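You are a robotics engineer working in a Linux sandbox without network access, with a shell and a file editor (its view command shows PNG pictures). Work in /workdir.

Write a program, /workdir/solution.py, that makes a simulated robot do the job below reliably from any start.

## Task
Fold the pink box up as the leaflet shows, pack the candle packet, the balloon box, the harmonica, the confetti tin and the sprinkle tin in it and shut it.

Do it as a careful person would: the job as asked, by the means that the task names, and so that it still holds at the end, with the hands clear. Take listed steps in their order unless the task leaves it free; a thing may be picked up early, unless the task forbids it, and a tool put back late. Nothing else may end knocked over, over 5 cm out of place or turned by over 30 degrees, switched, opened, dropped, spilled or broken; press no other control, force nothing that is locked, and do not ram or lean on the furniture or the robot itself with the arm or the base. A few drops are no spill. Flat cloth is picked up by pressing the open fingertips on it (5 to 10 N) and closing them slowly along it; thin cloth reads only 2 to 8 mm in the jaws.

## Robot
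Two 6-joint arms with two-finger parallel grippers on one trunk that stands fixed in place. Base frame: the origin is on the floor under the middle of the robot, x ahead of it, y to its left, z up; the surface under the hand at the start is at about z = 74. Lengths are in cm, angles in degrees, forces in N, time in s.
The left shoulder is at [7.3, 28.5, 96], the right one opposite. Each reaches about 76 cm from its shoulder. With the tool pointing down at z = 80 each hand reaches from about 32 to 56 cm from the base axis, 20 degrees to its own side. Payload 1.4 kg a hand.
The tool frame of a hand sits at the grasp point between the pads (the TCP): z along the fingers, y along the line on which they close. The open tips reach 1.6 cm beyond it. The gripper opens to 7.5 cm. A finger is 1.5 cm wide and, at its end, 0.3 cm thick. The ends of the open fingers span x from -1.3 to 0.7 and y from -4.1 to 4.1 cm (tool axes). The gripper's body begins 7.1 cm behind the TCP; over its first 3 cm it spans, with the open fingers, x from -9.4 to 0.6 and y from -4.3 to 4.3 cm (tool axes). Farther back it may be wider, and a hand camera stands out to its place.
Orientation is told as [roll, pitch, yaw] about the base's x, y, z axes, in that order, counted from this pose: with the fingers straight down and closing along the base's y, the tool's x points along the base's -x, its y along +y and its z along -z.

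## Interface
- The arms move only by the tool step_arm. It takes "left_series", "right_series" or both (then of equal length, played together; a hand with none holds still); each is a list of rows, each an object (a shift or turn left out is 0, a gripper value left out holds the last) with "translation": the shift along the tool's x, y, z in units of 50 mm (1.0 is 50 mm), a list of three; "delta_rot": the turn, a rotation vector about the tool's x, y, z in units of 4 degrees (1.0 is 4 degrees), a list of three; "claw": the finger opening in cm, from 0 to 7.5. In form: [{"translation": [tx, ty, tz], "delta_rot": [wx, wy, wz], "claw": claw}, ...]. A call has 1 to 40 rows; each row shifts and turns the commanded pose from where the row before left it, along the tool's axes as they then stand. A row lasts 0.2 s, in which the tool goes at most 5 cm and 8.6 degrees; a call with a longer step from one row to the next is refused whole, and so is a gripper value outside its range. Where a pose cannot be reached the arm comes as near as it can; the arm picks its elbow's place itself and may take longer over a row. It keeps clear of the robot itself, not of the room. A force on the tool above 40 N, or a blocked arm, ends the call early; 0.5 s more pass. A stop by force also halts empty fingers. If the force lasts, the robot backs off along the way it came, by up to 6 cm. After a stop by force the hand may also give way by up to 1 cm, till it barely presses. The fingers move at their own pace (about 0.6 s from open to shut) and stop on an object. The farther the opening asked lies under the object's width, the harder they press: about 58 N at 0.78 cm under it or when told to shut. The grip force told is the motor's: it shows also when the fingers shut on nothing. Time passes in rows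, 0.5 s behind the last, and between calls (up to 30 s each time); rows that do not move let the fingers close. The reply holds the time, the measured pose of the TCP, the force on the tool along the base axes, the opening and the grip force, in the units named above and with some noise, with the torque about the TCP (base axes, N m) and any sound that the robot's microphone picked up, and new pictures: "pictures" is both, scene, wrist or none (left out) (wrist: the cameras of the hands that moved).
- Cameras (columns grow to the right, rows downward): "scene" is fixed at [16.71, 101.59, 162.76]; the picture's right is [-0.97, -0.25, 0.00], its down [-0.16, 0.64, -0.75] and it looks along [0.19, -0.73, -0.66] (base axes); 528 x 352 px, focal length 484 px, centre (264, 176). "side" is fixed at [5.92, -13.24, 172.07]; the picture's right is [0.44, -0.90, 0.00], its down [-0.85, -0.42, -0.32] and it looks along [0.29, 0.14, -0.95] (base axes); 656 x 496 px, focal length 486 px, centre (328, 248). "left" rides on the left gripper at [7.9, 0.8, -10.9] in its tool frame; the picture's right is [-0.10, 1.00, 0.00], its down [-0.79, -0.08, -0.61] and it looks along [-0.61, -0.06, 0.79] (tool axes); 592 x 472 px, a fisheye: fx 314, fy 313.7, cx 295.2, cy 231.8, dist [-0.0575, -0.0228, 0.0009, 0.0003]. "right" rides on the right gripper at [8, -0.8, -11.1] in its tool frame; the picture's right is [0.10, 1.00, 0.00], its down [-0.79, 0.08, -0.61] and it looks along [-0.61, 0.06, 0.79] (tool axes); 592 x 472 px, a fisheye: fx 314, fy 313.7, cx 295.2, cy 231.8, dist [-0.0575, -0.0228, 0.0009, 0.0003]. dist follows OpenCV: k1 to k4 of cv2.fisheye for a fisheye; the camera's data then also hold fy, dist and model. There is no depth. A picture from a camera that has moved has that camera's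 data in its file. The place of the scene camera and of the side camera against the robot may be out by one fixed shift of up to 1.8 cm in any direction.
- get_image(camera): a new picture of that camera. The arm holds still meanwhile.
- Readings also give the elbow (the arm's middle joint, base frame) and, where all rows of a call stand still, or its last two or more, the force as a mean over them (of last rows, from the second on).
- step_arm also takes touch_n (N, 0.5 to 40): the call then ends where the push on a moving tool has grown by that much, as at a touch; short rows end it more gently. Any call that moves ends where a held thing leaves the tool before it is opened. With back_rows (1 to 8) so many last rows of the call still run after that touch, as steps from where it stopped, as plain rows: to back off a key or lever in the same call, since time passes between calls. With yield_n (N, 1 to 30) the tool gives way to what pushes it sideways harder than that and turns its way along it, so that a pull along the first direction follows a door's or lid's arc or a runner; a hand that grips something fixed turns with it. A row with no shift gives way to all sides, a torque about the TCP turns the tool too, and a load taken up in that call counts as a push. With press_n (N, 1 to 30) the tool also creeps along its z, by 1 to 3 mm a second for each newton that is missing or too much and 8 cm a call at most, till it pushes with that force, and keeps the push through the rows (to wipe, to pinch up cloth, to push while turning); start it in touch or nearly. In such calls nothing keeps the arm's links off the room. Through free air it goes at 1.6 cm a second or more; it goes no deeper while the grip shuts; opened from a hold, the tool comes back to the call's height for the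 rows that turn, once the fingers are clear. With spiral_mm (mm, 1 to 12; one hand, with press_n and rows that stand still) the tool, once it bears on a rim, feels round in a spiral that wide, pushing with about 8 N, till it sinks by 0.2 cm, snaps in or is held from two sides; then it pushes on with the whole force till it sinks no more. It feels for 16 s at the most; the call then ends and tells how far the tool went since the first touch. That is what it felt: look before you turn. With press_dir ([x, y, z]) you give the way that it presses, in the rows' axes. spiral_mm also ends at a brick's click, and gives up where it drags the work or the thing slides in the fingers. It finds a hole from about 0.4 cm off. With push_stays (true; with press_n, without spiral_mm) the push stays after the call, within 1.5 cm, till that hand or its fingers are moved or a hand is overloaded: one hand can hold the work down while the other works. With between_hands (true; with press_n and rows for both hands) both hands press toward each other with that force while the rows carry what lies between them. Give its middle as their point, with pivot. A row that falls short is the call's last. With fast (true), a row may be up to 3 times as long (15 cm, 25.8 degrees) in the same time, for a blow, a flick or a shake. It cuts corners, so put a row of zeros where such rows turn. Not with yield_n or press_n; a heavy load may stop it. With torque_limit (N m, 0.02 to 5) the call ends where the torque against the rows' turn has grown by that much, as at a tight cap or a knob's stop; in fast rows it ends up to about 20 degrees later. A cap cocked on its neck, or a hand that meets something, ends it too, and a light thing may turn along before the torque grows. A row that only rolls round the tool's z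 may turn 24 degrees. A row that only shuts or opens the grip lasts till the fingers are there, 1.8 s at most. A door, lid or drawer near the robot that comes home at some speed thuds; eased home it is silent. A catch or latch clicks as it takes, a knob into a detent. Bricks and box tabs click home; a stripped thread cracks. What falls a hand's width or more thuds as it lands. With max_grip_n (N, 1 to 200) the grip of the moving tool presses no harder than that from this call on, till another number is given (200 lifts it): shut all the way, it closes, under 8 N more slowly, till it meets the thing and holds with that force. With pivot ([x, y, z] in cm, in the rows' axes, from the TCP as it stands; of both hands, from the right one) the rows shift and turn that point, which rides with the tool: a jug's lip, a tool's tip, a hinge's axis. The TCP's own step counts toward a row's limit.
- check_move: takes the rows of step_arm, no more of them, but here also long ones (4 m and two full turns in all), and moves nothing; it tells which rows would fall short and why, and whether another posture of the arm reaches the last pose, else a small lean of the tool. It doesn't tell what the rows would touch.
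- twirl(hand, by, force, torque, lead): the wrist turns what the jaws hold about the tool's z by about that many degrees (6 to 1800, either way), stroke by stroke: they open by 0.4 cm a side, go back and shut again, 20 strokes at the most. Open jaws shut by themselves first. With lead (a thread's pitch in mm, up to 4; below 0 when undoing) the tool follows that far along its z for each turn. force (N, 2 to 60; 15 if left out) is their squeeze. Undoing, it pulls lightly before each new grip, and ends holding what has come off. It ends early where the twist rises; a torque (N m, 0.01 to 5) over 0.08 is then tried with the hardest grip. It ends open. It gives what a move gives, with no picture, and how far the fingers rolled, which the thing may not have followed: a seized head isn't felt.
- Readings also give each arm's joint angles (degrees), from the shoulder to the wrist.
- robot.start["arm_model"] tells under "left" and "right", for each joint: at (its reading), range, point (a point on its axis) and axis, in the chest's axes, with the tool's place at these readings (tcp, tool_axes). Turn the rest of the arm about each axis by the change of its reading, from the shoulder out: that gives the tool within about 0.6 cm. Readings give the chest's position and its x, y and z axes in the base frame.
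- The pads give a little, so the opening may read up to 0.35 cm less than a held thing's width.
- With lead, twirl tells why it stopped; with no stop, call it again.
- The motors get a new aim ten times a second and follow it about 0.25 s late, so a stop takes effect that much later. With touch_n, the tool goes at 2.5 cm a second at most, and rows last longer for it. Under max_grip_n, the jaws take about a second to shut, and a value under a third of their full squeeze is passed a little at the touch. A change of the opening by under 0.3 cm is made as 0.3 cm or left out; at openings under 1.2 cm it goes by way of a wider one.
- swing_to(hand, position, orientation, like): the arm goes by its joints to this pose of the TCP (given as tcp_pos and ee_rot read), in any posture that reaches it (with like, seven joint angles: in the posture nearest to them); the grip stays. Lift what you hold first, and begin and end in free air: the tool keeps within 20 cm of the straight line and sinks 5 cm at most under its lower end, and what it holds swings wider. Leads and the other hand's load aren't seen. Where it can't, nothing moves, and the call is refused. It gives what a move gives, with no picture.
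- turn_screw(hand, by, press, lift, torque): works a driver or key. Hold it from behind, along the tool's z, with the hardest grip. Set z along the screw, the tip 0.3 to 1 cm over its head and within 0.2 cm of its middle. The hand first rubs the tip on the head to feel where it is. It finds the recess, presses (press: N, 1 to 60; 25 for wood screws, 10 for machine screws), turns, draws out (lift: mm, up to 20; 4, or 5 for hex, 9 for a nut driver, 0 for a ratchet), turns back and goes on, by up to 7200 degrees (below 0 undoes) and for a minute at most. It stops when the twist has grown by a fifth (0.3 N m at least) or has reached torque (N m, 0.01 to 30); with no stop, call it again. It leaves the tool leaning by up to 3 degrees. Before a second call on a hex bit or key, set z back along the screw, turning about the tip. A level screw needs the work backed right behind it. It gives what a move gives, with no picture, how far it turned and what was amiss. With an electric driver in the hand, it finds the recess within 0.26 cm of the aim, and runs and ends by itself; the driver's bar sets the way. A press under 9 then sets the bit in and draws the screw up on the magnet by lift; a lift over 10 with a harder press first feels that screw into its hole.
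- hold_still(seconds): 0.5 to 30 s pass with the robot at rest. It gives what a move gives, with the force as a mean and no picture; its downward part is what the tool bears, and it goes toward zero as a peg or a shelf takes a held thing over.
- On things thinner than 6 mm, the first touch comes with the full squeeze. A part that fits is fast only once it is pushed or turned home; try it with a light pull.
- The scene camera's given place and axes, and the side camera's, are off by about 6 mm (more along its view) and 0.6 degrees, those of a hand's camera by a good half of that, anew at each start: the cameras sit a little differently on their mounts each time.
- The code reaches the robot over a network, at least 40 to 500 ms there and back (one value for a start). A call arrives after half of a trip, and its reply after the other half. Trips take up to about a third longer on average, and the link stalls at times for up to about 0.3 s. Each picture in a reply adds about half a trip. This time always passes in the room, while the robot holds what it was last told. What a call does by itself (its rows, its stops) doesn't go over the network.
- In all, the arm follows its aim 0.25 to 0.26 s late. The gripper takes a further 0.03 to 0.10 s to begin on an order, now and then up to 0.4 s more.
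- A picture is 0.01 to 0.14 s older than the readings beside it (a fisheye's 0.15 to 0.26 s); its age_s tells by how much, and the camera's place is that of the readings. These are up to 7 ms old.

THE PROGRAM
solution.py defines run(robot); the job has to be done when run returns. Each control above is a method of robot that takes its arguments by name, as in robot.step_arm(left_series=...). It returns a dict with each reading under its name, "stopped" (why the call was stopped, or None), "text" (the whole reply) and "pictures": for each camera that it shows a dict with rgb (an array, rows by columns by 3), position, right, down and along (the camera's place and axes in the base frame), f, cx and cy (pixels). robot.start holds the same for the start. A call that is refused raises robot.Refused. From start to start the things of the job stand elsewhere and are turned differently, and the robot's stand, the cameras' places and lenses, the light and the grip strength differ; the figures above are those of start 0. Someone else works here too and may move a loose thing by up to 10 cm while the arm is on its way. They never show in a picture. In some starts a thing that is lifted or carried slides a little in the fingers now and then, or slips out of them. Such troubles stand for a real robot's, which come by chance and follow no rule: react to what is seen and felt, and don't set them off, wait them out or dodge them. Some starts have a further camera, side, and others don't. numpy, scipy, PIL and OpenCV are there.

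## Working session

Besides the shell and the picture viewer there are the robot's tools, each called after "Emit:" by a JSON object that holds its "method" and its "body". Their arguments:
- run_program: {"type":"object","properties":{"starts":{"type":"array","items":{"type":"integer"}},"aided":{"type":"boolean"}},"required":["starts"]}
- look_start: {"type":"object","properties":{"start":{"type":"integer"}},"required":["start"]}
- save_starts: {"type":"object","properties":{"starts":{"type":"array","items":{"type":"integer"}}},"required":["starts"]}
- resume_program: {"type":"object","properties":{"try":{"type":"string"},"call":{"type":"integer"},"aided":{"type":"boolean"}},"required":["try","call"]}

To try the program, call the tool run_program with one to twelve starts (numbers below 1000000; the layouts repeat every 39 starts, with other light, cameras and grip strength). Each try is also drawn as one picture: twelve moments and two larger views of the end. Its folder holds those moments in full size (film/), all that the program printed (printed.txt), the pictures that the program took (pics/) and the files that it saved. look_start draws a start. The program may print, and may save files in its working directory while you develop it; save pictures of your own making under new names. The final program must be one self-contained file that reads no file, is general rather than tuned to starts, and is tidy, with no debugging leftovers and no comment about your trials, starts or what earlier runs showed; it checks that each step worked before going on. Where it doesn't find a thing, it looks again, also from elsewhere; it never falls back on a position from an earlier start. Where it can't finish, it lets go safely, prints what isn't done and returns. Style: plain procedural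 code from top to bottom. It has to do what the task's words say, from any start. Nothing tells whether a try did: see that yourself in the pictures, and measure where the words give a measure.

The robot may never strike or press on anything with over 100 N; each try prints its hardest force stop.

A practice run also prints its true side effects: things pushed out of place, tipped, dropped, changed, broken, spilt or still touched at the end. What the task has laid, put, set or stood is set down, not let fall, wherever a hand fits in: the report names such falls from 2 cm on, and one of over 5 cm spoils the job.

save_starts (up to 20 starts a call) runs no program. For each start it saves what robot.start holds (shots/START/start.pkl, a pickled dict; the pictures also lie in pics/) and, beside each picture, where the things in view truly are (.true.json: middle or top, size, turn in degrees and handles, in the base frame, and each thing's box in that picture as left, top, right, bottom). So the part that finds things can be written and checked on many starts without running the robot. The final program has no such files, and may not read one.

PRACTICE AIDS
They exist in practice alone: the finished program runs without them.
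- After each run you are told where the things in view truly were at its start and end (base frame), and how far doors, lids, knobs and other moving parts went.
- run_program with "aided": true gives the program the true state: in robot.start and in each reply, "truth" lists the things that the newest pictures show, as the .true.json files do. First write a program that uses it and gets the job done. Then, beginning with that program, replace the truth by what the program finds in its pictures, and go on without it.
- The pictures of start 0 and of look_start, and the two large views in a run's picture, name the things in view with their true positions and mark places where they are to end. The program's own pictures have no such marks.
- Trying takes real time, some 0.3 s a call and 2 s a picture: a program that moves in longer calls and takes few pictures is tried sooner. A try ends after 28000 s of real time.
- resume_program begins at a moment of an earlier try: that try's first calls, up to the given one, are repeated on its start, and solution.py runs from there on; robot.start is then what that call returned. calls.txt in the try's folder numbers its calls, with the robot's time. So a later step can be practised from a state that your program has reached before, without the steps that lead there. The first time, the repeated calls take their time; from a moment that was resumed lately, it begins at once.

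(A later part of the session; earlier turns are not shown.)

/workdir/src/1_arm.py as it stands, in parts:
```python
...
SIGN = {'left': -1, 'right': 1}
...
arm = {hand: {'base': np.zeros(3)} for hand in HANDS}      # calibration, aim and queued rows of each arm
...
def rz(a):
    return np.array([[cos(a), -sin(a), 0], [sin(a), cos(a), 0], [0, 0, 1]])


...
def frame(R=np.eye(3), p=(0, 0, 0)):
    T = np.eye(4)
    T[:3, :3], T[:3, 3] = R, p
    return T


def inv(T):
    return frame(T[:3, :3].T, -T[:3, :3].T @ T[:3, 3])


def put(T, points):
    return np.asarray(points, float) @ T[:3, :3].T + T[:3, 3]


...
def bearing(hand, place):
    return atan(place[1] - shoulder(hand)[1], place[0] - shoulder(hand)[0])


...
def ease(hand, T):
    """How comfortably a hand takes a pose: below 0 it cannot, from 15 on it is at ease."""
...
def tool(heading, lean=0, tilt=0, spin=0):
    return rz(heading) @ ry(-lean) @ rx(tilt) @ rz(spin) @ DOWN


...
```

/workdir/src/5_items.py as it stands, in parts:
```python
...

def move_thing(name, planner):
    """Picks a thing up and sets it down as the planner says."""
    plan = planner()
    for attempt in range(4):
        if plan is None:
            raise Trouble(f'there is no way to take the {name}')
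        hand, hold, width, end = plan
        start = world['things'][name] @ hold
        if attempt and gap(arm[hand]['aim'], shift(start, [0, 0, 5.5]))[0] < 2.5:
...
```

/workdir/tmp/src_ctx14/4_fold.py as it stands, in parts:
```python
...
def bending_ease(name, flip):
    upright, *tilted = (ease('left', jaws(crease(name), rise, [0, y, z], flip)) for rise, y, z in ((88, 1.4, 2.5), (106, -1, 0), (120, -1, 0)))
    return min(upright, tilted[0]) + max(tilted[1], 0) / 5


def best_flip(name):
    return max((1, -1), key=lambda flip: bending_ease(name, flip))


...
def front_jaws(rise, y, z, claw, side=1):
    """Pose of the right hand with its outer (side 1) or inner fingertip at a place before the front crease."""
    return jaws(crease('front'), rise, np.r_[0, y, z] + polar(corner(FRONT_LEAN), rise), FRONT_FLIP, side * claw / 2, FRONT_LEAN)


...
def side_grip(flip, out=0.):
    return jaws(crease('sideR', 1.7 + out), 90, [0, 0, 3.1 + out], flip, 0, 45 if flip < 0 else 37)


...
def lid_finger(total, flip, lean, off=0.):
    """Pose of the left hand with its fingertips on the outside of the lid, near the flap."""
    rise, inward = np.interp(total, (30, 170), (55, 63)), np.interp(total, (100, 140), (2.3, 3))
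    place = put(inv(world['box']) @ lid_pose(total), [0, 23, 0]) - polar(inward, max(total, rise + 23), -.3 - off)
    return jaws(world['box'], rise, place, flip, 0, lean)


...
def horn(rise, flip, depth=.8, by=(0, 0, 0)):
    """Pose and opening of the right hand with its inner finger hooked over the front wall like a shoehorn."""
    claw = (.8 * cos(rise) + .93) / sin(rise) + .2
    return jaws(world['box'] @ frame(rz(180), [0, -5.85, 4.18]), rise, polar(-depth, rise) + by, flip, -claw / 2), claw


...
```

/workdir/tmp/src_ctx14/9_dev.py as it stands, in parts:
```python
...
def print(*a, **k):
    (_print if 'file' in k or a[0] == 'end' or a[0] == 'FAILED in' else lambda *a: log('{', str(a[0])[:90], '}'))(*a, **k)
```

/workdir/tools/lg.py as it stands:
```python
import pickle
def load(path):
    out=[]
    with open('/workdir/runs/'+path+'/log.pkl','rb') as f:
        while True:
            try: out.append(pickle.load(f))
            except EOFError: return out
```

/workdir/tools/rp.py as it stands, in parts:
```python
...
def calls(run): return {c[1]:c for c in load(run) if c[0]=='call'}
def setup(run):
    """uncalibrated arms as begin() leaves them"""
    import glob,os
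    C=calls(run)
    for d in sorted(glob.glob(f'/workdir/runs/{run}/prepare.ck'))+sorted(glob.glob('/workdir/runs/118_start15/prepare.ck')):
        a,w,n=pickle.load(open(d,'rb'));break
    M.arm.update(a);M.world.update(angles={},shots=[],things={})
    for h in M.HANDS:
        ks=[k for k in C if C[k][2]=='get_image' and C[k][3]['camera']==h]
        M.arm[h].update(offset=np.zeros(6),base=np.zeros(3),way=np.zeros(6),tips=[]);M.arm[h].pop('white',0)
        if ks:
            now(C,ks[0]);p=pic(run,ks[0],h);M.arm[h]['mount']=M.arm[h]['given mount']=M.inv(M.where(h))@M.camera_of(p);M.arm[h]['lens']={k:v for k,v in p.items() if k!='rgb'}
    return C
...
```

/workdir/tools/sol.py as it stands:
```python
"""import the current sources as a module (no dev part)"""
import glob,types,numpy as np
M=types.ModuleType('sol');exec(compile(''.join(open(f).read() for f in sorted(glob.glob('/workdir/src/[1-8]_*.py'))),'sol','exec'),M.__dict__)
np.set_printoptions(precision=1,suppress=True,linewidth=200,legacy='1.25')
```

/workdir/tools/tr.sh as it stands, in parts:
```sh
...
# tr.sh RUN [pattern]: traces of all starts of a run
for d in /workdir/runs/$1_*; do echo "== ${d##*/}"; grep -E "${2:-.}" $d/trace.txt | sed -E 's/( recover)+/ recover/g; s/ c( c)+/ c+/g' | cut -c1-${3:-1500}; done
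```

View /workdir/tmp/a.png

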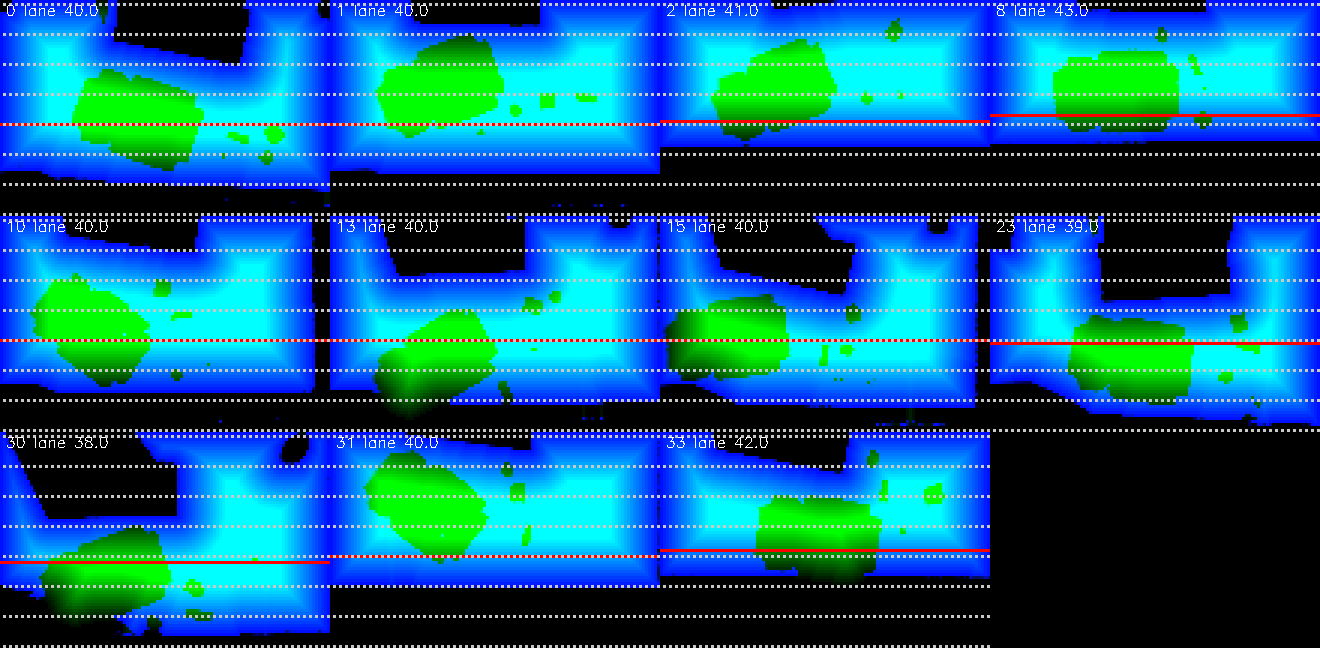

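```bash
cd /workdir && for s in 10 13 15 23 31 0 2; do echo "== $s $(grep -E 'CREASE_LID' runs/118_start$s/trace.txt | sed -E 's/\[[0-9]+ /[/g; s/ (q[0-9]+\/[0-9]+|e[0-9.]+)//g; s/stroke\([a-zA-Z]+\) //g; s/(flap|wL|wR)=//g; s/\[\]//g' | cut -c14-700)"; done; cat > tmp/ez.py <<'E'
import sys;sys.path.insert(0,'tools')
from sol import *
W=M.world
def aside():
    for h in M.HANDS:
        pl=np.array([32,-38*M.SIGN[h],92]);M.arm[h]['offset']=np.zeros(6);M.arm[h]['aim']=M.frame(M.tool(M.bearing(h,pl)),pl)
aside();W['angles']=dict(M.LOCKED)
def best(hand,f,leans): return max(min(M.ease(hand,T) for T in f(fl,l)) for fl in (1,-1) for l in leans)
T={'hold-1':lambda:min(M.ease('right',M.side_grip(-1,o)) for o in (0,1.5)),'hold+1':lambda:min(M.ease('right',M.side_grip(1,o)) for o in (0,1.5)),
 'wingL':lambda:M.bending_ease('wingL',M.best_flip('wingL')),'wingR':lambda:M.bending_ease('wingR',M.best_flip('wingR')),'flap':lambda:M.bending_ease('flap',M.best_flip('flap')),
 'front':lambda:min(M.ease('right',M.front_jaws(r,y,z,7.5)) for r,y,z in ((58,7.4,1),(91,0,.3))),
 'horn':lambda:best('right',lambda f,l:[M.horn(38,f)[0],M.horn(68,f)[0]],(0,)),
 'lid':lambda:best('left',lambda f,l:[M.lid_finger(t,f,l) for t in (45,142,175)],(0,15,-15,30,-30))}
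for name,fn in T.items():
    print(name)
    for yaw in (0,10):
        o=[]
        for y in (14,11,8,2.5):
            r=[]
            for x in (36,38,40,42,44,46): W['box']=M.frame(M.rz(yaw),[x,y,74]);r.append('%3.0f'%fn())
            o.append(f'y{y}:'+''.join(r))
        print('  ',yaw,*o,sep='  ')
E
python tmp/ez.py
```

```text
== 10 8: [1 @40,15/3] prise(flap) [1] prise(flap) [2] prise(flap) [2] prise(flap) [2] prise(flap) [2] prise(flap) [2 @41,15/3] prise(flap) [2 @40,16/3] prise(flap) [1] prise(flap) [1] prise(flap) [1 @40,16/4] prise(flap) [2 @41,16/4] prise(flap) [3] prise(flap) [11 @40,16/4] >50 [16 @41,16/4] 
== 13 0: [2] prise(flap) [12 @41,15/2] >52 [15 @41,14/2] >57 [22] >105 [51] >107 [61] [-0 @41,14/3] prise(wingL) [8] >45 [13(17)] >54 [20 @40,14/3] >111 [38 @41,13/-2] >161 [86 @41,13/-1] >161 [94 @41,13/-2] [@41,14/-2] [2] prise(wingR) [10 @41,14/-1] >49 [17] >59 [21 @40,13/0] >114 [34 @38,13/6] >161 [92 @38,13/7] 
== 15 2: [@40,15/3] [1] prise(flap) [1] prise(flap) [1] prise(flap) [2] prise(flap) [2] prise(flap) [8] >44 [14] >56 [22] >105 [49] >107 [61] [-1] prise(wingL) [7] >43 [13] >55 [19 @40,15/4] >107 [41 @40,15/2] >160 [86 @40,15/1] >160 [38(95) @40,15/3] >160 [99] [q177/108] [2] prise(wingR) [8] >45 [17] >59 [20 @39,15/4] >110 [37 @37,15/9] >161 [91 @37,14/9] 
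== 23 9: [@39,15/1] [1] prise(flap) [11] >50 [16] >58 [24] >105 [49 @39,14/1] >106 [64 @39,14/2] [-1] prise(wingL) [9 @39,14/1] >46 [13] >55 [20 @39,14/2] >111 [38 @39,14/-1] >160 [91] [@39,14/-2] [2] prise(wingR) [10 @39,14/-1] >49 [15] >57 [20 @39,14/0] >110 [36 @37,13/5] >160 [92 @36,13/6] 
== 31 7: [1] prise(flap) [10] >49 [17] >59 [23] >104 [52 @40,14/2] >107 [62 @41,14/2] [-1] prise(wingL) [8] >45 [15] >57 [21] >115 [40 @41,13/-1] >161 [91] [@41,14/-1] [2] prise(wingR) [9] >47 [17] >59 [23 @41,14/-0] >123 [40 @39,13/6] >161 [92 @39,13/7] 
== 0 1: [2 @40,15/2] prise(flap) [10] >48 [13 sL=89(71) sR=88(69) @39,14/2] >55 [22 sL=89(71) sR=88(69)] >105 [52 sL=89(71) sR=88(69) @40,14/2] >107 [66 sL=89(71) sR=88(69)] [sL=89(71) feL=90(73)] [sL=89(71) feL=90(73) -1] prise(wingL) [sL=89(71) feL=90(73) 9 @39,14/2] { folding the wingL: row 10 (row 10: the arm would meet the robot's body; short by 0.7 cm an } recover [sL=89(70) feL=90(73) @39,14/3] [sL=89(70) feL=90(73) 10] { folding the wingL: row 9 (row 9: the arm would meet the robot's body; short by 0.8 cm and  } recover [sL=89(70) feL=90(73) @39,14/5] [sL=89(70) feL=90(73) 10 @38,14/5] { folding the wingL: row 9 (row 9: the arm would meet the robot's body; short by 0.6 cm and
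== 2 
hold-1
    0  y14: 15 15 15 14-99-99  y11: 15 15 15 15 11-99  y8: 15 15 15 15 15  3  y2.5: 15 15 15 15 15 15
    10  y14: 15 14-99-99-99-99  y11: 15 15 12-99-99-99  y8: 15 15 15  7-99-99  y2.5: 15 15 15 15  9-99
hold+1
    0  y14:-13-12-11 -9 -8-99  y11:-10 -9 -8 -6 -5 -4  y8: -7 -5 -4 -3 -2 -1  y2.5:  1  2  3  4  5  5
    10  y14: -3 -1  0-99-99-99  y11:  1  2  3 -3-99-99  y8:  4  5  7  8-99-99  y2.5: 11 12 13 15 12-99
wingL
    0  y14: 18 18 18 18 18 18  y11: 18 18 18 18 18 18  y8: 18 18 18 18 18 18  y2.5: 18 18 18 18 18 18
    10  y14:  4 16 18 18 18 18  y11:  4 16 18 18 18 18  y8:  4 16 18 18 18 18  y2.5:  4 16 18 18 18 18
wingR
    0  y14: 18 18 18 18 18 18  y11: 18 18 18 18 18 18  y8: 18 18 18 18 18 18  y2.5: 18 18 18 18 18 18
    10  y14: 18 18 18 18 18 18  y11: 18 18 18 18 18 18  y8: 18 18 18 18 18 18  y2.5: 18 18 18 18 18 18
flap
    0  y14: 18 18 18 18 18 18  y11: 18 18 18 18 18 18  y8: 18 18 18 18 18 18  y2.5: 18 18 18 18 18 18
    10  y14: 18 18 18 18 18 18  y11: 18 18 18 18 18 18  y8: 18 18 18 18 18 18  y2.5: 18 18 18 18 18 18
front
    0  y14: 15 15 15 15 15 15  y11: 15 15 15 15 15 15  y8: 15 15 15 15 15 15  y2.5: 15 15 15 15 15 15
    10  y14: 15 15 15 15 15 15  y11: 15 15 15 15 15 15  y8: 15 15 15 15 15 15  y2.5: 15 15 15 15 15 15
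horn
    0  y14: 15 15 15 15 15 12  y11: 15 15 15 15 15 15  y8: 15 15 15 15 15 15  y2.5: 15 15 15 15 15 15
    10  y14: 15 15 15 15-30-32  y11: 15 15 15 15 15-35  y8: 15 15 15 15 15 13  y2.5: 15 15 15 15 15 15
lid
    0  y14: 15 15 15 15 15 15  y11: 15 15 15 15 15 15  y8: 15 15 15 15 15 15  y2.5: 15 15 15 15 15 15
    10  y14: 15 15 15 15 15 15  y11: 15 15 15 15 15 15  y8: 15 15 15 15 15 15  y2.5: 15 15 15 15 15 15
```

```bash
cd /workdir && for s in 0 2 13; do grep -E "CLOSE_FRONT" runs/118_start$s/trace.txt | sed -E 's/( recover)+/ recover/g; s/ c( c)+/ c+/g' | cut -c1-1300; done; cat tools/w.py | head -30; ls runs/118_start0/*.ck | sed 's/.*\///' | sort -n | tr '\n' ' '
```

```text
CLOSE_FRONT 159: carry(sideL) [164 sL=62 @40,14/1] c+ anchor [184 fr=0] raise_front swing(right) >79 stand_near_side [208 @40,14/2] stand_far_side [213 sL=85 @40,14/1] [217 sR=77] roll_hood swing(left) >212 >212 squeeze_front catch_tabs [250 top=72(59) in=106(121) @40,14/2 again] press_home [271 top=90(71) in=89(105)] 
CLOSE_FRONT 178: carry(sideL) [183 sL=55 @41,15/1] c+ anchor [205 fr=0] raise_front swing(right) >98 stand_near_side [225 @41,15/2] stand_far_side [232 sL=77 @41,15/1] [239 sR=77] roll_hood swing(left) >220 >220 squeeze_front <STOP 258 stopped in row 5 (right hand): the held thing left the tool; the comma> <STOP 259 stopped in row 2 (right hand): the held thing left the tool; the comma> <STOP 262 stopped in row 9 (right hand): the held thing left the tool; the comma> catch_tabs [270 @41,15/3 again] <click, click> { locking the front wall: row 8 (row 8: the arm would meet the other arm; short by 0.4 cm an } recover press_home { locking the front wall: the left hand cannot reach its aim } recover press_home { locking the front wall: the left hand cannot reach its aim } recover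 
CLOSE_FRONT 197: carry(sideL) [202 sL=55 @41,14/1] c+ anchor [224 fr=0] raise_front swing(right) >79 stand_near_side [247 @41,14/2] stand_far_side [253 sL=77] [260 sR=77 @41,14/1] roll_hood swing(left) >221 >221 squeeze_front <STOP 279 stopped in row 5 (right hand): the held thing left the tool; the comma> catch_tabs [289 @41,14/3 again] <click, click> press_home [303 @41,14/2] 
"""w.py RUN FROM TO names [hand]: true angles per call, box pose, fingertip in the box frame"""
import sys,glob,pickle;sys.path.insert(0,'/workdir/tools')
from lg import load
from sol import *
N={'sL':'left side','sR':'right side','feL':'left front ear','feR':'right front ear','beL':'left back ear','beR':'right back ear','fr':'front wall','top':'wall top','in':'inner wall','back':'back wall','lid':'lid','flap':'lid flap','wL':'left lid wing','wR':'right lid wing'}
run,a,b,names=sys.argv[1],int(sys.argv[2]),int(sys.argv[3]),sys.argv[4].split(',');hands=sys.argv[5].split(',') if sys.argv[5:] else []
L=load(run);g=np.eye(4);off={h:np.zeros(6) for h in M.HANDS};B=None
cks=[pickle.load(open(f,'rb')) for f in glob.glob(f'/workdir/runs/{run}/*.ck')]
if cks:
    ck=min(cks,key=lambda c:abs(c[2]-a));g=ck[1].get('gauge',g);off={h:ck[0][h]['offset'] for h in M.HANDS}
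for e in L:
    if e[0]!='call' or not a<=e[1]<=b or e[2]=='get_image':continue
    r=e[4];t={x['name'].replace('pink box ',''):x for x in r.get('truth') or []};p=t.get('pink box')
    if p:B=g@M.frame(M.rz(p['yaw']),[*p['centre'][:2],74])
    o=[str(e[1])]+[f"{n}={t[N[n]]['now']:.0f}" for n in names if N[n] in t]+(['@%.1f,%.1f/%.0f'%(*p['centre'][:2],p['yaw'])+(' t%d'%p['tilt'] if p['tilt']>1 else '')] if p else [])
    for h in hands:
        if h+'_series' in e[3] and B is not None:
            T=M.inv(B)@M.pose_of(h,np.delete(np.array(r[h+'_joint angles']),2)+off[h])
            o.append(h[0]+'%.1f,%.1f,%.1f'%tuple(M.put(T,[0,0,1.6]))+' F%d,%d,%d'%tuple(-np.round(B[:3,:3].T@r[h+'_contact_force']))+' w%.1f'%r[h+'_grip_width'])
    print(*o,(r['stopped'] or '')[22:60],r.get('heard') or '')
clear_way.ck close_front.ck crease_hood.ck fold_front_ears.ck prepare.ck raise_sides.ck 33_scan_table.ck 50_prise.ck 58_stroke.ck 67_stroke.ck 70_stroke.ck 73_stroke.ck 76_stroke.ck 88_prise.ck 94_stroke.ck 103_stroke.ck 106_stroke.ck 109_stroke.ck 113_carry.ck 118_sweep_ear.ck 124_sweep_ear.ck 134_prise.ck 143_stroke.ck 146_stroke.ck 149_stroke.ck 152_stroke.ck 155_stroke.ck 159_carry.ck 182_anchor.ck 185_raise_front.ck 211_stand_far_side.ck 217_roll_hood.ck 240_squeeze_front.ck 246_catch_tabs.ck 275_prise.ck 284_stroke.ck 287_stroke.ck 290_stroke.ck 293_stroke.ck 300_prise.ck 308_stroke.ck 316_stroke.ck 324_stroke.ck 332_stroke.ck 340_stroke.ck 348_stroke.ck 356_stroke.ck 364_stroke.ck 372_stroke.ck 380_stroke.ck 388_stroke.ck 396_stroke.ck 404_stroke.ck 
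```

```bash
cd /workdir && grep -oh "<[a-z, ]*>" runs/11[678]_*/trace.txt | sort | uniq -c; for r in runs/118_*; do echo -n "${r##*start}: "; grep CLOSE_FRONT $r/trace.txt | grep -oE "catch_tabs.*" | cut -c1-120; echo; done | grep -v '^$'; python tools/w.py 118_start0 232 273 fr,top,in,sL,sR,feL,feR left,right | cut -c1-170;  python tools/w.py 118_start13 270 300 fr,top,in,sL,sR,feL,feR left,right | cut -c1-170
```

```text
     12 <click, click>
      1 <thud>
0: catch_tabs [250 top=72(59) in=106(121) @40,14/2 again] press_home [271 top=90(71) in=89(105)] 
1: catch_tabs [278 @42,14/3 again] press_home [289 @41,14/3] <click, click> 
10: catch_tabs [290 @41,15/3] <click, click> press_home [304 top=72(82)] 
13: catch_tabs [289 @41,14/3 again] <click, click> press_home [303 @41,14/2] 
15: catch_tabs [286 @41,15/2] <click, click> press_home [298 @40,15/2] 
2: catch_tabs [270 @41,15/3 again] <click, click> { locking the front wall: row 8 (row 8: the arm would meet the other arm;
23: catch_tabs [240 @39,14/1 again] <click, click> press_home 
27: 
30: 
31: catch_tabs [282 @41,14/2 again] <click, click> press_home [293 top=72(83) in=106(96)] 
33: catch_tabs [294 @41,14/2 again] <click, click> press_home 
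8: catch_tabs [311 @41,14/3 again] press_home [322 @41,14/2] <click, click> 
232 fr=87 top=99 in=24 sL=90 sR=92 feL=89 feR=89 @38.8,15.9/3 l5.9,-3.8,2.8 F1,-9,-11 w0.0  
233 fr=87 top=99 in=24 sL=90 sR=92 feL=89 feR=89 @38.8,15.9/3 l5.8,-3.9,2.7 F2,-11,-13 w0.0  
234 fr=87 top=99 in=24 sL=90 sR=92 feL=89 feR=89 @38.8,15.8/3 l5.8,-3.9,2.7 F3,-11,-14 w0.0  
235 fr=87 top=99 in=24 sL=90 sR=91 feL=89 feR=89 @38.9,15.8/3 l5.7,-3.9,2.7 F3,-12,-14 w0.0  
236 fr=87 top=99 in=24 sL=90 sR=91 feL=89 feR=89 @38.9,15.8/3 l5.7,-3.9,2.7 F1,-12,-13 w0.0  
237 fr=87 top=99 in=25 sL=90 sR=91 feL=89 feR=89 @38.9,15.8/3 l5.8,-3.9,2.8 F1,-12,-14 w0.0  
238 fr=87 top=99 in=25 sL=90 sR=91 feL=89 feR=89 @38.9,15.8/3 l5.8,-4.0,2.7 F1,-12,-15 w0.0  
239 fr=87 top=99 in=25 sL=90 sR=91 feL=89 feR=89 @38.9,15.8/3 l5.8,-4.0,2.7 F2,-13,-15 w0.0  
240 fr=87 top=99 in=25 sL=90 sR=91 feL=89 feR=89 @38.9,15.7/3 l5.7,-3.9,2.7 F3,-12,-14 w0.0  
241 fr=87 top=98 in=25 sL=90 sR=91 feL=89 feR=89 @38.9,15.7/3 l5.9,-3.9,2.8 F0,-5,-5 w0.0  
242 fr=87 top=98 in=26 sL=90 sR=90 feL=89 feR=89 @39.0,15.6/1 r0.4,-4.2,0.8 F0,-1,1 w5.4  
243 fr=87 top=50 in=84 sL=83 sR=83 feL=89 feR=89 @39.2,15.6/-2 r0.3,-5.2,0.7 F-1,-1,0 w3.6  
244 fr=87 top=50 in=85 sL=83 sR=83 feL=89 feR=89 @39.2,15.7/0 l5.7,-3.9,6.6 F-1,0,1 w0.0  
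245 fr=89 top=33 in=118 sL=84 sR=84 feL=89 feR=89 @38.6,15.0/4 r0.2,-5.7,0.7 F-1,-2,0 w2.4  
246 fr=91 top=56 in=122 sL=87 sR=87 feL=90 feR=90 @38.7,15.8/4 r0.2,-6.3,0.8 F-1,-1,1 w0.9  
247 fr=91 top=58 in=121 sL=87 sR=87 feL=90 feR=90 @38.5,15.6/4 l6.2,-6.2,5.9 F0,0,-1 w0.0  
249 fr=91 top=59 in=121 sL=87 sR=87 feL=90 feR=90 @38.5,15.6/4 l6.2,-6.2,10.9 F-1,0,1 w7.5  
251 fr=91 top=59 in=120 sL=87 sR=87 feL=90 feR=90 @38.5,15.6/4 l5.7,-6.2,5.3 F0,-1,-1 w0.0  
252 fr=91 top=59 in=120 sL=87 sR=87 feL=90 feR=90 @38.5,15.6/4 l5.8,-6.1,5.4 F0,1,1 w0.0  
253 fr=91 top=59 in=120 sL=87 sR=87 feL=90 feR=90 @38.5,15.6/4 l5.9,-6.0,5.4 F0,0,0 w0.0  
254 fr=91 top=59 in=120 sL=87 sR=87 feL=90 feR=90 @38.5,15.6/4 l6.1,-5.9,5.7 F-1,0,1 w0.0  
255 fr=91 top=59 in=120 sL=87 sR=87 feL=90 feR=90 @38.4,15.7/4 l6.2,-5.9,4.3 F-2,1,-14 w0.0  
256 fr=91 top=60 in=119 sL=87 sR=87 feL=90 feR=90 @38.4,15.7/4 r-0.3,-6.6,0.1 F1,0,-18 w0.8  
257 fr=91 top=60 in=119 sL=87 sR=87 feL=90 feR=90 @38.4,15.7/4 r-0.3,-6.6,0.1 F0,0,-19 w0.8  
258 fr=91 top=60 in=119 sL=87 sR=87 feL=90 feR=90 @38.4,15.7/4 r-0.3,-6.6,0.1 F0,-1,-20 w0.8  
259 fr=91 top=61 in=119 sL=87 sR=87 feL=90 feR=90 @38.4,15.7/4 r-0.3,-6.6,0.1 F1,-1,-20 w0.8  
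260 fr=91 top=61 in=119 sL=87 sR=87 feL=90 feR=90 @38.4,15.7/4 r-0.3,-6.6,0.1 F1,0,-20 w0.8  
261 fr=90 top=70 in=107 sL=88 sR=88 feL=90 feR=90 @38.3,15.7/4 r0.6,-6.4,1.0 F-1,0,0 w7.5  
262 fr=89 top=71 in=106 sL=88 sR=88 feL=90 feR=90 @38.3,15.7/4 r-8.9,-52.1,16.3 F-1,0,-1 w7.5  
263 fr=89 top=71 in=106 sL=88 sR=88 feL=90 feR=90 @38.3,15.7/4 l0.2,-6.0,11.4 F0,0,1 w0.0  
265 fr=89 top=71 in=106 sL=88 sR=88 feL=90 feR=90 @38.3,15.7/4 l-0.0,-6.0,5.4 F-1,0,-1 w0.0  
266 fr=89 top=71 in=106 sL=88 sR=88 feL=90 feR=90 @38.3,15.7/4 l-0.0,-5.8,5.3 F-1,2,1 w0.0  
267 fr=89 top=71 in=106 sL=88 sR=88 feL=90 feR=90 @38.3,15.7/4 l-0.0,-5.7,5.3 F0,-1,0 w0.0  
268 fr=89 top=71 in=106 sL=88 sR=88 feL=90 feR=90 @38.3,15.7/4 l0.1,-5.6,5.4 F0,0,1 w0.0  
269 fr=89 top=72 in=104 sL=88 sR=88 feL=90 feR=90 @38.3,15.7/4 l-0.4,-5.4,3.7 F0,0,-32 w0.0  
270 fr=89 top=71 in=105 sL=88 sR=88 feL=90 feR=90 @38.3,15.7/4 l0.2,-5.6,11.9 F0,0,1 w0.0  
272 sL=88 sR=88 @38.3,15.7/4 l-0.8,24.5,7.3 F-2,0,0 w7.5  
270 fr=87 top=56 in=22 sL=79 sR=79 feL=96 feR=95 @41.1,14.1/1 l6.0,-3.8,5.1 F1,0,-8 w0.0  
271 fr=87 top=58 in=26 sL=80 sR=80 feL=96 feR=96 @41.1,14.1/1 l6.0,-3.7,4.7 F-1,-1,-10 w0.0  
272 fr=87 top=58 in=36 sL=81 sR=81 feL=95 feR=95 @41.1,14.1/1 l6.0,-3.7,4.3 F0,-2,-8 w0.0  
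273 fr=87 top=60 in=36 sL=82 sR=82 feL=95 feR=95 @41.1,14.1/1 l5.9,-3.7,4.1 F1,-3,-10 w0.0  
274 fr=87 top=60 in=44 sL=82 sR=82 feL=94 feR=94 @41.1,14.1/1 l5.9,-3.7,3.8 F1,-5,-10 w0.0  
275 fr=87 top=61 in=70 sL=84 sR=84 feL=90 feR=90 @41.1,14.1/1 l6.0,-4.2,2.7 F-1,-2,-8 w0.0  
276 fr=87 top=64 in=74 sL=85 sR=85 feL=89 feR=89 @41.1,14.1/1 l6.0,-4.6,2.6 F1,-8,-7 w0.0  
277 fr=86 top=66 in=72 sL=85 sR=85 feL=89 feR=89 @41.1,14.1/1 l6.0,-4.5,2.7 F1,-4,-2 w0.0  
278 fr=86 top=67 in=70 sL=86 sR=86 feL=89 feR=89 @41.2,14.1/1 r0.1,-4.4,0.7 F0,0,2 w5.4  
279 fr=87 top=64 in=82 sL=86 sR=86 feL=89 feR=89 @41.6,14.2/-1 r-0.0,-5.4,0.7 F1,1,0 w3.0 t hand): the held thing left the tool; 
280 fr=87 top=64 in=82 sL=86 sR=86 feL=89 feR=89 @41.6,14.2/-1 l5.9,-4.7,2.7 F-1,-1,-1 w0.0 r-0.1,-5.4,0.7 F-2,-1,1 w3.0  
281 fr=87 top=64 in=77 sL=85 sR=85 feL=89 feR=89 @41.5,14.1/1 l5.7,-4.3,6.3 F0,0,2 w0.0  
282 fr=90 top=68 in=112 sL=88 sR=88 feL=90 feR=90 @41.0,14.1/1 r0.1,-6.4,0.9 F-2,-2,2 w0.9  
283 fr=90 top=71 in=110 sL=88 sR=88 feL=90 feR=90 @41.1,14.1/1 r-0.1,-6.5,0.9 F-2,-2,-1 w0.8  
284 fr=90 top=71 in=109 sL=88 sR=88 feL=90 feR=90 @41.1,14.0/1 l5.6,-6.1,5.7 F1,0,-1 w0.0  
286 fr=90 top=71 in=109 sL=88 sR=88 feL=90 feR=90 @41.1,14.0/1 l5.8,-6.2,10.8 F0,0,0 w7.5  
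288 fr=90 top=71 in=109 sL=88 sR=88 feL=90 feR=90 @41.1,14.0/1 l5.9,-6.3,15.8 F0,0,1 w7.5  
290 fr=90 top=71 in=109 sL=88 sR=88 feL=90 feR=90 @41.0,13.9/2 l6.0,-6.5,5.6 F0,0,-1 w0.0  
291 fr=90 top=71 in=109 sL=88 sR=88 feL=90 feR=90 @41.0,13.9/2 l6.2,-6.4,5.3 F2,0,-2 w0.0  
292 fr=90 top=71 in=109 sL=88 sR=88 feL=90 feR=90 @41.0,13.9/1 l6.4,-6.2,5.3 F1,1,0 w0.0  
293 fr=90 top=71 in=109 sL=88 sR=88 feL=90 feR=90 @41.0,13.9/1 l6.2,-6.1,5.5 F-2,0,2 w0.0  
294 fr=90 top=71 in=109 sL=88 sR=88 feL=90 feR=90 @40.9,13.9/2 l6.1,-6.1,4.0 F0,1,-14 w0.0  
295 fr=90 top=71 in=109 sL=88 sR=88 feL=90 feR=90 @40.9,13.9/2 r-0.6,-6.6,0.1 F0,0,-19 w0.8  
296 fr=90 top=72 in=108 sL=88 sR=88 feL=90 feR=90 @40.9,13.9/2 r-0.6,-6.7,0.1 F0,-1,-18 w0.9  
297 fr=90 top=75 in=105 sL=88 sR=88 feL=90 feR=90 @40.9,13.9/2 r-0.6,-6.6,0.0 F0,-2,-18 w0.9  
298 fr=90 top=79 in=102 sL=88 sR=88 feL=90 feR=90 @40.9,13.9/2 r-0.6,-6.6,-0.0 F0,-1,-18 w0.9  
299 fr=90 top=80 in=101 sL=88 sR=88 feL=90 feR=90 @40.9,13.9/2 r-0.5,-6.6,0.1 F0,-1,-19 w0.9  click, click
300 fr=90 top=80 in=99 sL=88 sR=88 feL=90 feR=90 @40.9,13.9/2 r0.4,-6.2,1.1 F0,0,0 w7.5  
```

```bash
cd /workdir && for s in 13 15 31; do grep -E "^(RAISE_BACK|PLACE_BOX|PACK_ALL|SHUT)" runs/118_start$s/trace.txt | sed -E 's/( recover)+/ recover/g; s/ c( c)+/ c+/g; s/move_thing//g' | cut -c1-600; done; python tools/w.py 118_start13 500 545 back,lid,flap,wL,wR,beL,beR left,right | cut -c1-170
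```

```text
RAISE_BACK 383: carry(sideL) [385 @38,12/7] [388 sL=88 @40,14/1] hold_side [391 @41,14/1 e0.7 q200/118] tuck_ear(R) [397 @40,14/1 q188/97] [404 beR=92 @41,14/1] tuck_ear(L) [410 beL=4(91)] tuck_ear(L) [412 beL=4(91)] [416 beL=98] lift_lid [418 @40,14/1] [424 back=11 @40,14/2] stand_lid push_lid [426 flap=54(45)] [429 back=43] free_side 
PLACE_BOX 430: carry(sideL) [433 @41,14/2 q165/105] [436 sL=89 @40,3/11] 
PACK_ALL 437: (candle packet) (can0.6 har0.6 bal0.7) (can0.2 spr0.4) (balloon box) (con1.0 bal0.8) (can0.3 con0.3 bal0.1) (harmonica) (spr2.0 har0.9 con1.2) (can0.5 har0.4 con0.3 bal0.2) (confetti tin) (spr1.2 con0.6) (can0.2 har0.1 con0.2 bal0.2) (sprinkle tin) (spr0.7) (spr1.1 har0.1) 
SHUT 489: shut_lid hold_side [491 @40,3/10] push_lid free_side hook_front [501 @40,3/11] [528 back=78 lid=100(50) flap=84(59) @41,2/9 q232/179] 
RAISE_BACK 409: carry(sideL) [414 sL=90 @40,14/0] hold_side [417 q214/165] tuck_ear(R) [425 @40,14/-0] [432 beR=91 @40,14/0] tuck_ear(L) [434 @40,14/-0] [440 beL=-2(91) @40,14/0] tuck_ear(L) [443 beL=-2(91) q151/90] [449 beL=96] lift_lid [460 back=12 @40,14/1 q212/123 again] stand_lid push_lid [465 back=46(41) e0.6] free_side 
PLACE_BOX 466: carry(sideL) [472 sL=89 @40,3/11] 
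PACK_ALL 473: (candle packet) (can0.7) () (balloon box) (har0.7 bal0.5) (bal0.1) (harmonica) (har0.8 spr0.6) (har0.2 bal0.4) (confetti tin) (har1.0 spr0.5 con0.4) (har0.1 con0.3 bal0.5 can0.2) (sprinkle tin) (spr0.7) (har0.1 spr0.7) 
SHUT 529: shut_lid hold_side [531 @40,3/10] push_lid free_side hook_front [575 back=80 lid=152(96) flap=54(83) @41,4/9] 
RAISE_BACK 368: carry(sideL) [373 sL=89 @40,14/0] hold_side [376 q249/135] tuck_ear(R) [381 q173/89] [388 beR=93] tuck_ear(L) [390 @40,14/-0] [396 beL=94] lift_lid [398 @40,14/0 q192/123] [405 back=11 @40,14/1] stand_lid push_lid [407 flap=56(46)] [410 back=43] free_side 
PLACE_BOX 411: carry(sideL) [417 sL=90 @40,3/11] 
PACK_ALL 418: (candle packet) (bal0.3 can0.3) () (balloon box) (con0.9 bal0.6) (con0.3 bal0.0 spr0.2) (harmonica) (har0.6 con1.0 spr0.8) (har0.2 con0.3 bal0.2 spr0.1) (confetti tin) (con0.4 spr0.4) (har0.3 con0.5 bal0.3 can0.2) (sprinkle tin) (har0.9 spr0.3) (har0.0 bal1.0 spr1.0) 
SHUT 471: shut_lid hold_side [473 @40,3/10] push_lid free_side hook_front [483 q165/116] [513 back=84 lid=94 @40,2/9] 
500 back=91 lid=56 flap=55 wL=88 @40.2,2.9/10 r-0.4,-8.4,7.8 F-1,1,1 w2.8  
502 back=91 lid=57 flap=55 wL=88 @40.2,2.9/10 r-0.4,-6.8,3.1 F0,2,0 w2.8  
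503 back=91 lid=57 flap=55 wL=88 @40.2,2.9/10 r-0.5,-5.9,2.9 F0,0,0 w2.8  
504 back=91 lid=57 flap=55 wL=88 @40.2,2.9/10 r-0.5,-6.2,2.4 F1,-1,0 w2.8  
505 back=91 lid=65 flap=55 wL=88 @40.2,2.9/10 l-0.4,-1.1,8.0 F2,-2,-1 w0.0  
506 back=91 lid=65 flap=56 wL=88 @40.2,2.9/10 r-0.7,-6.1,2.5 F0,3,1 w2.2  
507 back=83 lid=72 flap=54 wL=88 @40.5,2.7/10 r-0.8,-6.3,2.8 F0,4,1 w1.9  
508 back=82 lid=69 flap=69 wL=88 @40.7,2.5/10 r-0.8,-6.2,3.0 F1,4,-1 w1.5  
509 back=82 lid=69 flap=69 wL=88 @40.7,2.5/10 l-0.3,-0.1,8.4 F2,-3,-9 w0.0  
510 back=84 lid=74 flap=81 wL=88 @40.7,2.5/10 l-0.5,-0.7,7.6 F1,-4,-6 w0.0  
511 back=84 lid=74 flap=82 wL=88 @40.8,2.4/10 l-0.4,-0.7,7.6 F5,-8,-13 w0.0  
512 back=84 lid=74 flap=82 wL=88 @40.8,2.4/10 r-0.8,-6.3,2.9 F0,4,1 w1.5  
513 back=85 lid=74 flap=88 wL=88 @41.3,2.0/9 l-0.5,-1.0,7.5 F4,-8,-13 w0.0  
514 back=87 lid=78 flap=100 wL=88 @41.4,1.9/9 l-0.5,-1.3,6.6 F1,-2,-7 w0.0  
515 back=87 lid=78 flap=100 wL=88 @41.4,1.9/9 l-0.5,-1.3,6.6 F-1,-3,-5 w0.0  
516 back=85 lid=78 flap=59 wL=88 @41.5,1.3/9 r-1.0,-7.3,7.4 F-1,0,1 w2.2  
517 back=88 lid=87 flap=39 wL=88 @41.5,1.4/9 l-0.9,-1.0,5.2 F-1,1,-5 w0.0  
518 back=87 lid=89 flap=30 wL=88 @41.5,1.4/9 l-1.0,-0.9,4.9 F-1,1,-6 w0.0  
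519 back=90 lid=85 flap=40 wL=88 @41.5,1.4/9 l-0.7,-1.2,5.3 F0,0,-1 w0.0  
520 back=90 lid=84 flap=45 wL=88 @41.4,1.4/9 l-0.6,-1.1,5.6 F0,1,0 w0.0  
521 back=86 lid=81 flap=45 wL=88 @41.4,1.4/9 l-0.7,-0.7,6.2 F0,0,0 w0.0  
522 back=84 lid=76 flap=45 wL=88 @41.4,1.4/9 l-0.8,-0.3,7.3 F0,1,0 w0.0  
523 back=83 lid=72 flap=50 wL=88 beL=89 @41.4,1.4/9 l-1.3,0.7,8.2 F-1,1,0 w0.0  
524 back=83 lid=72 flap=50 wL=88 @41.4,1.4/9 l-1.1,2.7,10.9 F-2,1,0 w0.0  
525 back=83 lid=72 flap=50 wL=88 @41.4,1.4/9 l-1.3,5.3,13.1 F-1,1,0 w0.0  
526 back=83 lid=72 flap=51 wL=88 @41.4,1.4/9 l-1.4,8.6,14.1 F-1,1,0 w0.0  
527 lid=50 flap=59 wL=88 @41.2,2.6/8 l-1.6,10.1,22.2 F1,-1,1 w0.0 r-1.1,-8.5,12.2 F0,1,1 w7.5  
529 lid=50 flap=59 @41.2,2.6/8 l-4.2,36.6,16.4 F2,1,2 w0.0  
530 back=51 lid=50 flap=59 wL=88 wR=91 beL=88 beR=89 @41.2,2.6/8 r-15.0,-39.0,16.2 F-1,-1,0 w7.5  
```

```bash
cd /workdir && python tools/w.py 118_start15 546 566 back,lid,flap left,right | cut -c1-130; echo; python tools/w.py 118_start31 487 505 back,lid,flap left,right | cut -c1-130; python tools/w.py 118_start13 505 515 wL,wR,beL,beR | cut -c1-60 | tail -4; python - <<'E'
import sys;sys.path.insert(0,'tools')
from rp import *
for r,n in (('118_start13',489),('118_start15',529),('118_start31',471)):
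    C=calls(r);last={}
    for k in sorted(C):
        if k>n+8: break
        for t in C[k][4].get('truth') or []: last[t['name']]=t
    B=M.frame(M.rz(last['pink box']['yaw']),[*last['pink box']['centre'][:2],74])
    print([(n[:3],M.put(M.inv(B),last[n]['centre']).round(1).tolist(),round((last[n]['yaw']-last['pink box']['yaw'])%180),last[n]['tilt']) for n in M.THINGS])
E
```

```text
546 back=91 lid=58 flap=52 @41.4,3.4/11 r-0.4,-5.7,2.8 F-1,1,0 w2.8  
547 back=91 lid=58 flap=52 @41.4,3.4/11 r-0.5,-6.0,2.3 F2,0,0 w2.8  
548 back=91 lid=62 flap=52 @41.4,3.4/11 l-0.5,-1.6,8.6 F-2,-1,-2 w0.0  
549 back=91 lid=64 flap=54 @41.4,4.2/11 r-0.6,-6.1,3.2 F1,2,1 w2.1  
550 back=83 lid=72 flap=51 @41.5,4.0/10 r-0.5,-6.2,3.0 F0,3,1 w1.8  
551 back=82 lid=70 flap=64 @41.7,3.8/11 r-0.6,-6.3,3.2 F0,4,-1 w1.5  
552 back=82 lid=70 flap=65 @41.7,3.8/11 l-0.4,-1.3,8.9 F3,-3,-9 w0.0  
553 back=83 lid=71 flap=86 @41.7,3.9/11 r-0.7,-6.3,3.1 F2,3,0 w1.5  
554 back=84 lid=73 flap=87 @41.7,3.9/11 l-0.6,-1.7,8.2 F1,-4,-6 w0.0  
555 back=84 lid=73 flap=88 @41.8,3.8/11 l-0.7,-1.7,8.1 F2,-4,-8 w0.0  
556 back=84 lid=73 flap=88 @41.8,3.8/11 r-0.7,-6.2,3.1 F0,2,1 w1.5  
557 back=84 lid=76 flap=92 @41.8,3.7/10 l-0.5,-1.8,7.7 F1,-2,-6 w0.0  
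558 back=85 lid=79 flap=95 @41.8,3.7/10 l-0.6,-2.0,6.9 F1,-2,-6 w0.0  
559 back=85 lid=80 flap=96 @41.8,3.9/10 r-0.5,-6.2,2.7 F-2,0,3 w1.5  
560 lid=82 flap=99 @41.8,3.8/11 l-0.6,-2.2,6.4 F2,-3,-6 w0.0  
561 lid=86 flap=99 @41.8,3.8/11 l-0.7,-2.3,5.7 F0,-1,-4 w0.0  
562 lid=86 flap=99 @41.8,3.8/11 l-0.6,-2.3,5.8 F0,-2,-2 w0.0  
563 back=86 lid=86 flap=90 @41.8,3.7/10 r-1.0,-8.6,6.7 F-1,-1,0 w2.2  
564 back=87 lid=94 flap=85 @41.8,3.8/10 l-0.9,-2.2,4.3 F-1,0,-3 w0.0  
565 back=87 lid=96 flap=83 @41.7,3.8/10 l-1.0,-2.1,3.9 F-1,0,-6 w0.0  
566 back=87 lid=96 flap=83 @41.7,3.8/10 l-1.0,-2.6,4.3 F1,0,1 w0.0  

487 back=91 lid=58 flap=53 @38.7,2.8/10 r-0.2,-6.8,2.9 F1,0,-1 w2.8  
488 back=91 lid=58 flap=53 @38.7,2.8/10 r-0.5,-5.7,2.6 F-1,0,0 w2.8  
489 back=91 lid=58 flap=53 @38.7,2.8/10 r-0.4,-5.9,2.4 F1,0,-1 w2.8  
490 back=91 lid=65 flap=53 @38.7,2.8/10 l-0.6,-1.5,8.0 F1,-2,-1 w0.0  
491 back=89 lid=66 flap=53 @38.8,2.9/10 r-0.6,-6.0,2.5 F0,4,2 w2.2  
492 back=83 lid=71 flap=56 @39.0,2.7/10 r-0.6,-6.1,2.7 F-1,4,2 w1.8  
493 back=82 lid=69 flap=72 @39.2,2.5/10 r-0.6,-6.1,2.9 F1,5,0 w1.5  
494 back=83 lid=71 flap=77 @39.2,2.5/10 l-0.5,-0.5,8.2 F1,-2,-6 w0.0  
495 back=84 lid=74 flap=84 @39.2,2.5/10 l-0.7,-1.0,7.6 F3,-6,-10 w0.0  
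496 back=86 lid=73 flap=90 @39.5,2.2/10 l-0.6,-1.2,7.5 F4,-6,-10 w0.0  
497 back=86 lid=73 flap=90 @39.5,2.2/10 r-0.6,-6.1,2.7 F-1,4,2 w1.5  
498 back=88 lid=78 flap=101 @39.6,2.2/10 l-0.6,-1.6,6.4 F2,-3,-7 w0.0  
499 back=87 lid=82 flap=102 @39.6,2.2/10 l-0.6,-1.6,6.0 F1,-2,-4 w0.0  
500 back=87 lid=82 flap=102 @39.6,2.2/10 l-0.6,-1.7,6.0 F-1,-2,-4 w0.0  
501 back=86 lid=83 flap=90 @39.6,2.1/10 r-1.0,-7.8,6.9 F0,0,1 w2.2  
502 back=87 lid=95 flap=85 @39.5,2.2/10 l-0.8,-1.4,4.2 F-1,0,-2 w0.0  
503 back=87 lid=96 flap=83 @39.3,2.4/10 l-0.9,-1.3,3.8 F-2,1,-6 w0.0  
504 back=87 lid=96 flap=83 @39.3,2.3/10 l-0.9,-1.7,4.2 F1,-1,1 w0.0  
505 back=87 lid=96 flap=83 @39.3,2.3/10 l-1.0,-1.6,4.7 F1,0,2 w0.0  
512 wL=88 @40.8,2.4/10  
513 wL=88 @41.3,2.0/9  
514 wL=88 @41.4,1.9/9  
515 wL=88 @41.4,1.9/9  
[('can', [4.2, -1.6, 1.1], 91, 0), ('bal', [-5.5, 1.9, 1.2], 92, 0), ('har', [-4.1, -2.5, 1.1], 0, 0), ('con', [4.7, 3.3, 1.1], 139, 0), ('spr', [0.1, 3.6, 1.2], 151, 0)]
[('can', [4.1, -1.7, 1.1], 92, 0), ('bal', [-5.0, 1.9, 1.2], 91, 0), ('har', [-4.0, -2.5, 1.1], 2, 0), ('con', [4.8, 2.9, 1.1], 124, 0), ('spr', [0.0, 3.6, 1.2], 72, 0)]
[('can', [3.8, -1.7, 1.1], 90, 0), ('bal', [-5.1, 1.9, 1.2], 92, 0), ('har', [-4.0, -2.5, 1.1], 0, 0), ('con', [4.6, 3.7, 1.1], 156, 0), ('spr', [0.0, 3.6, 1.2], 21, 0)]
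```

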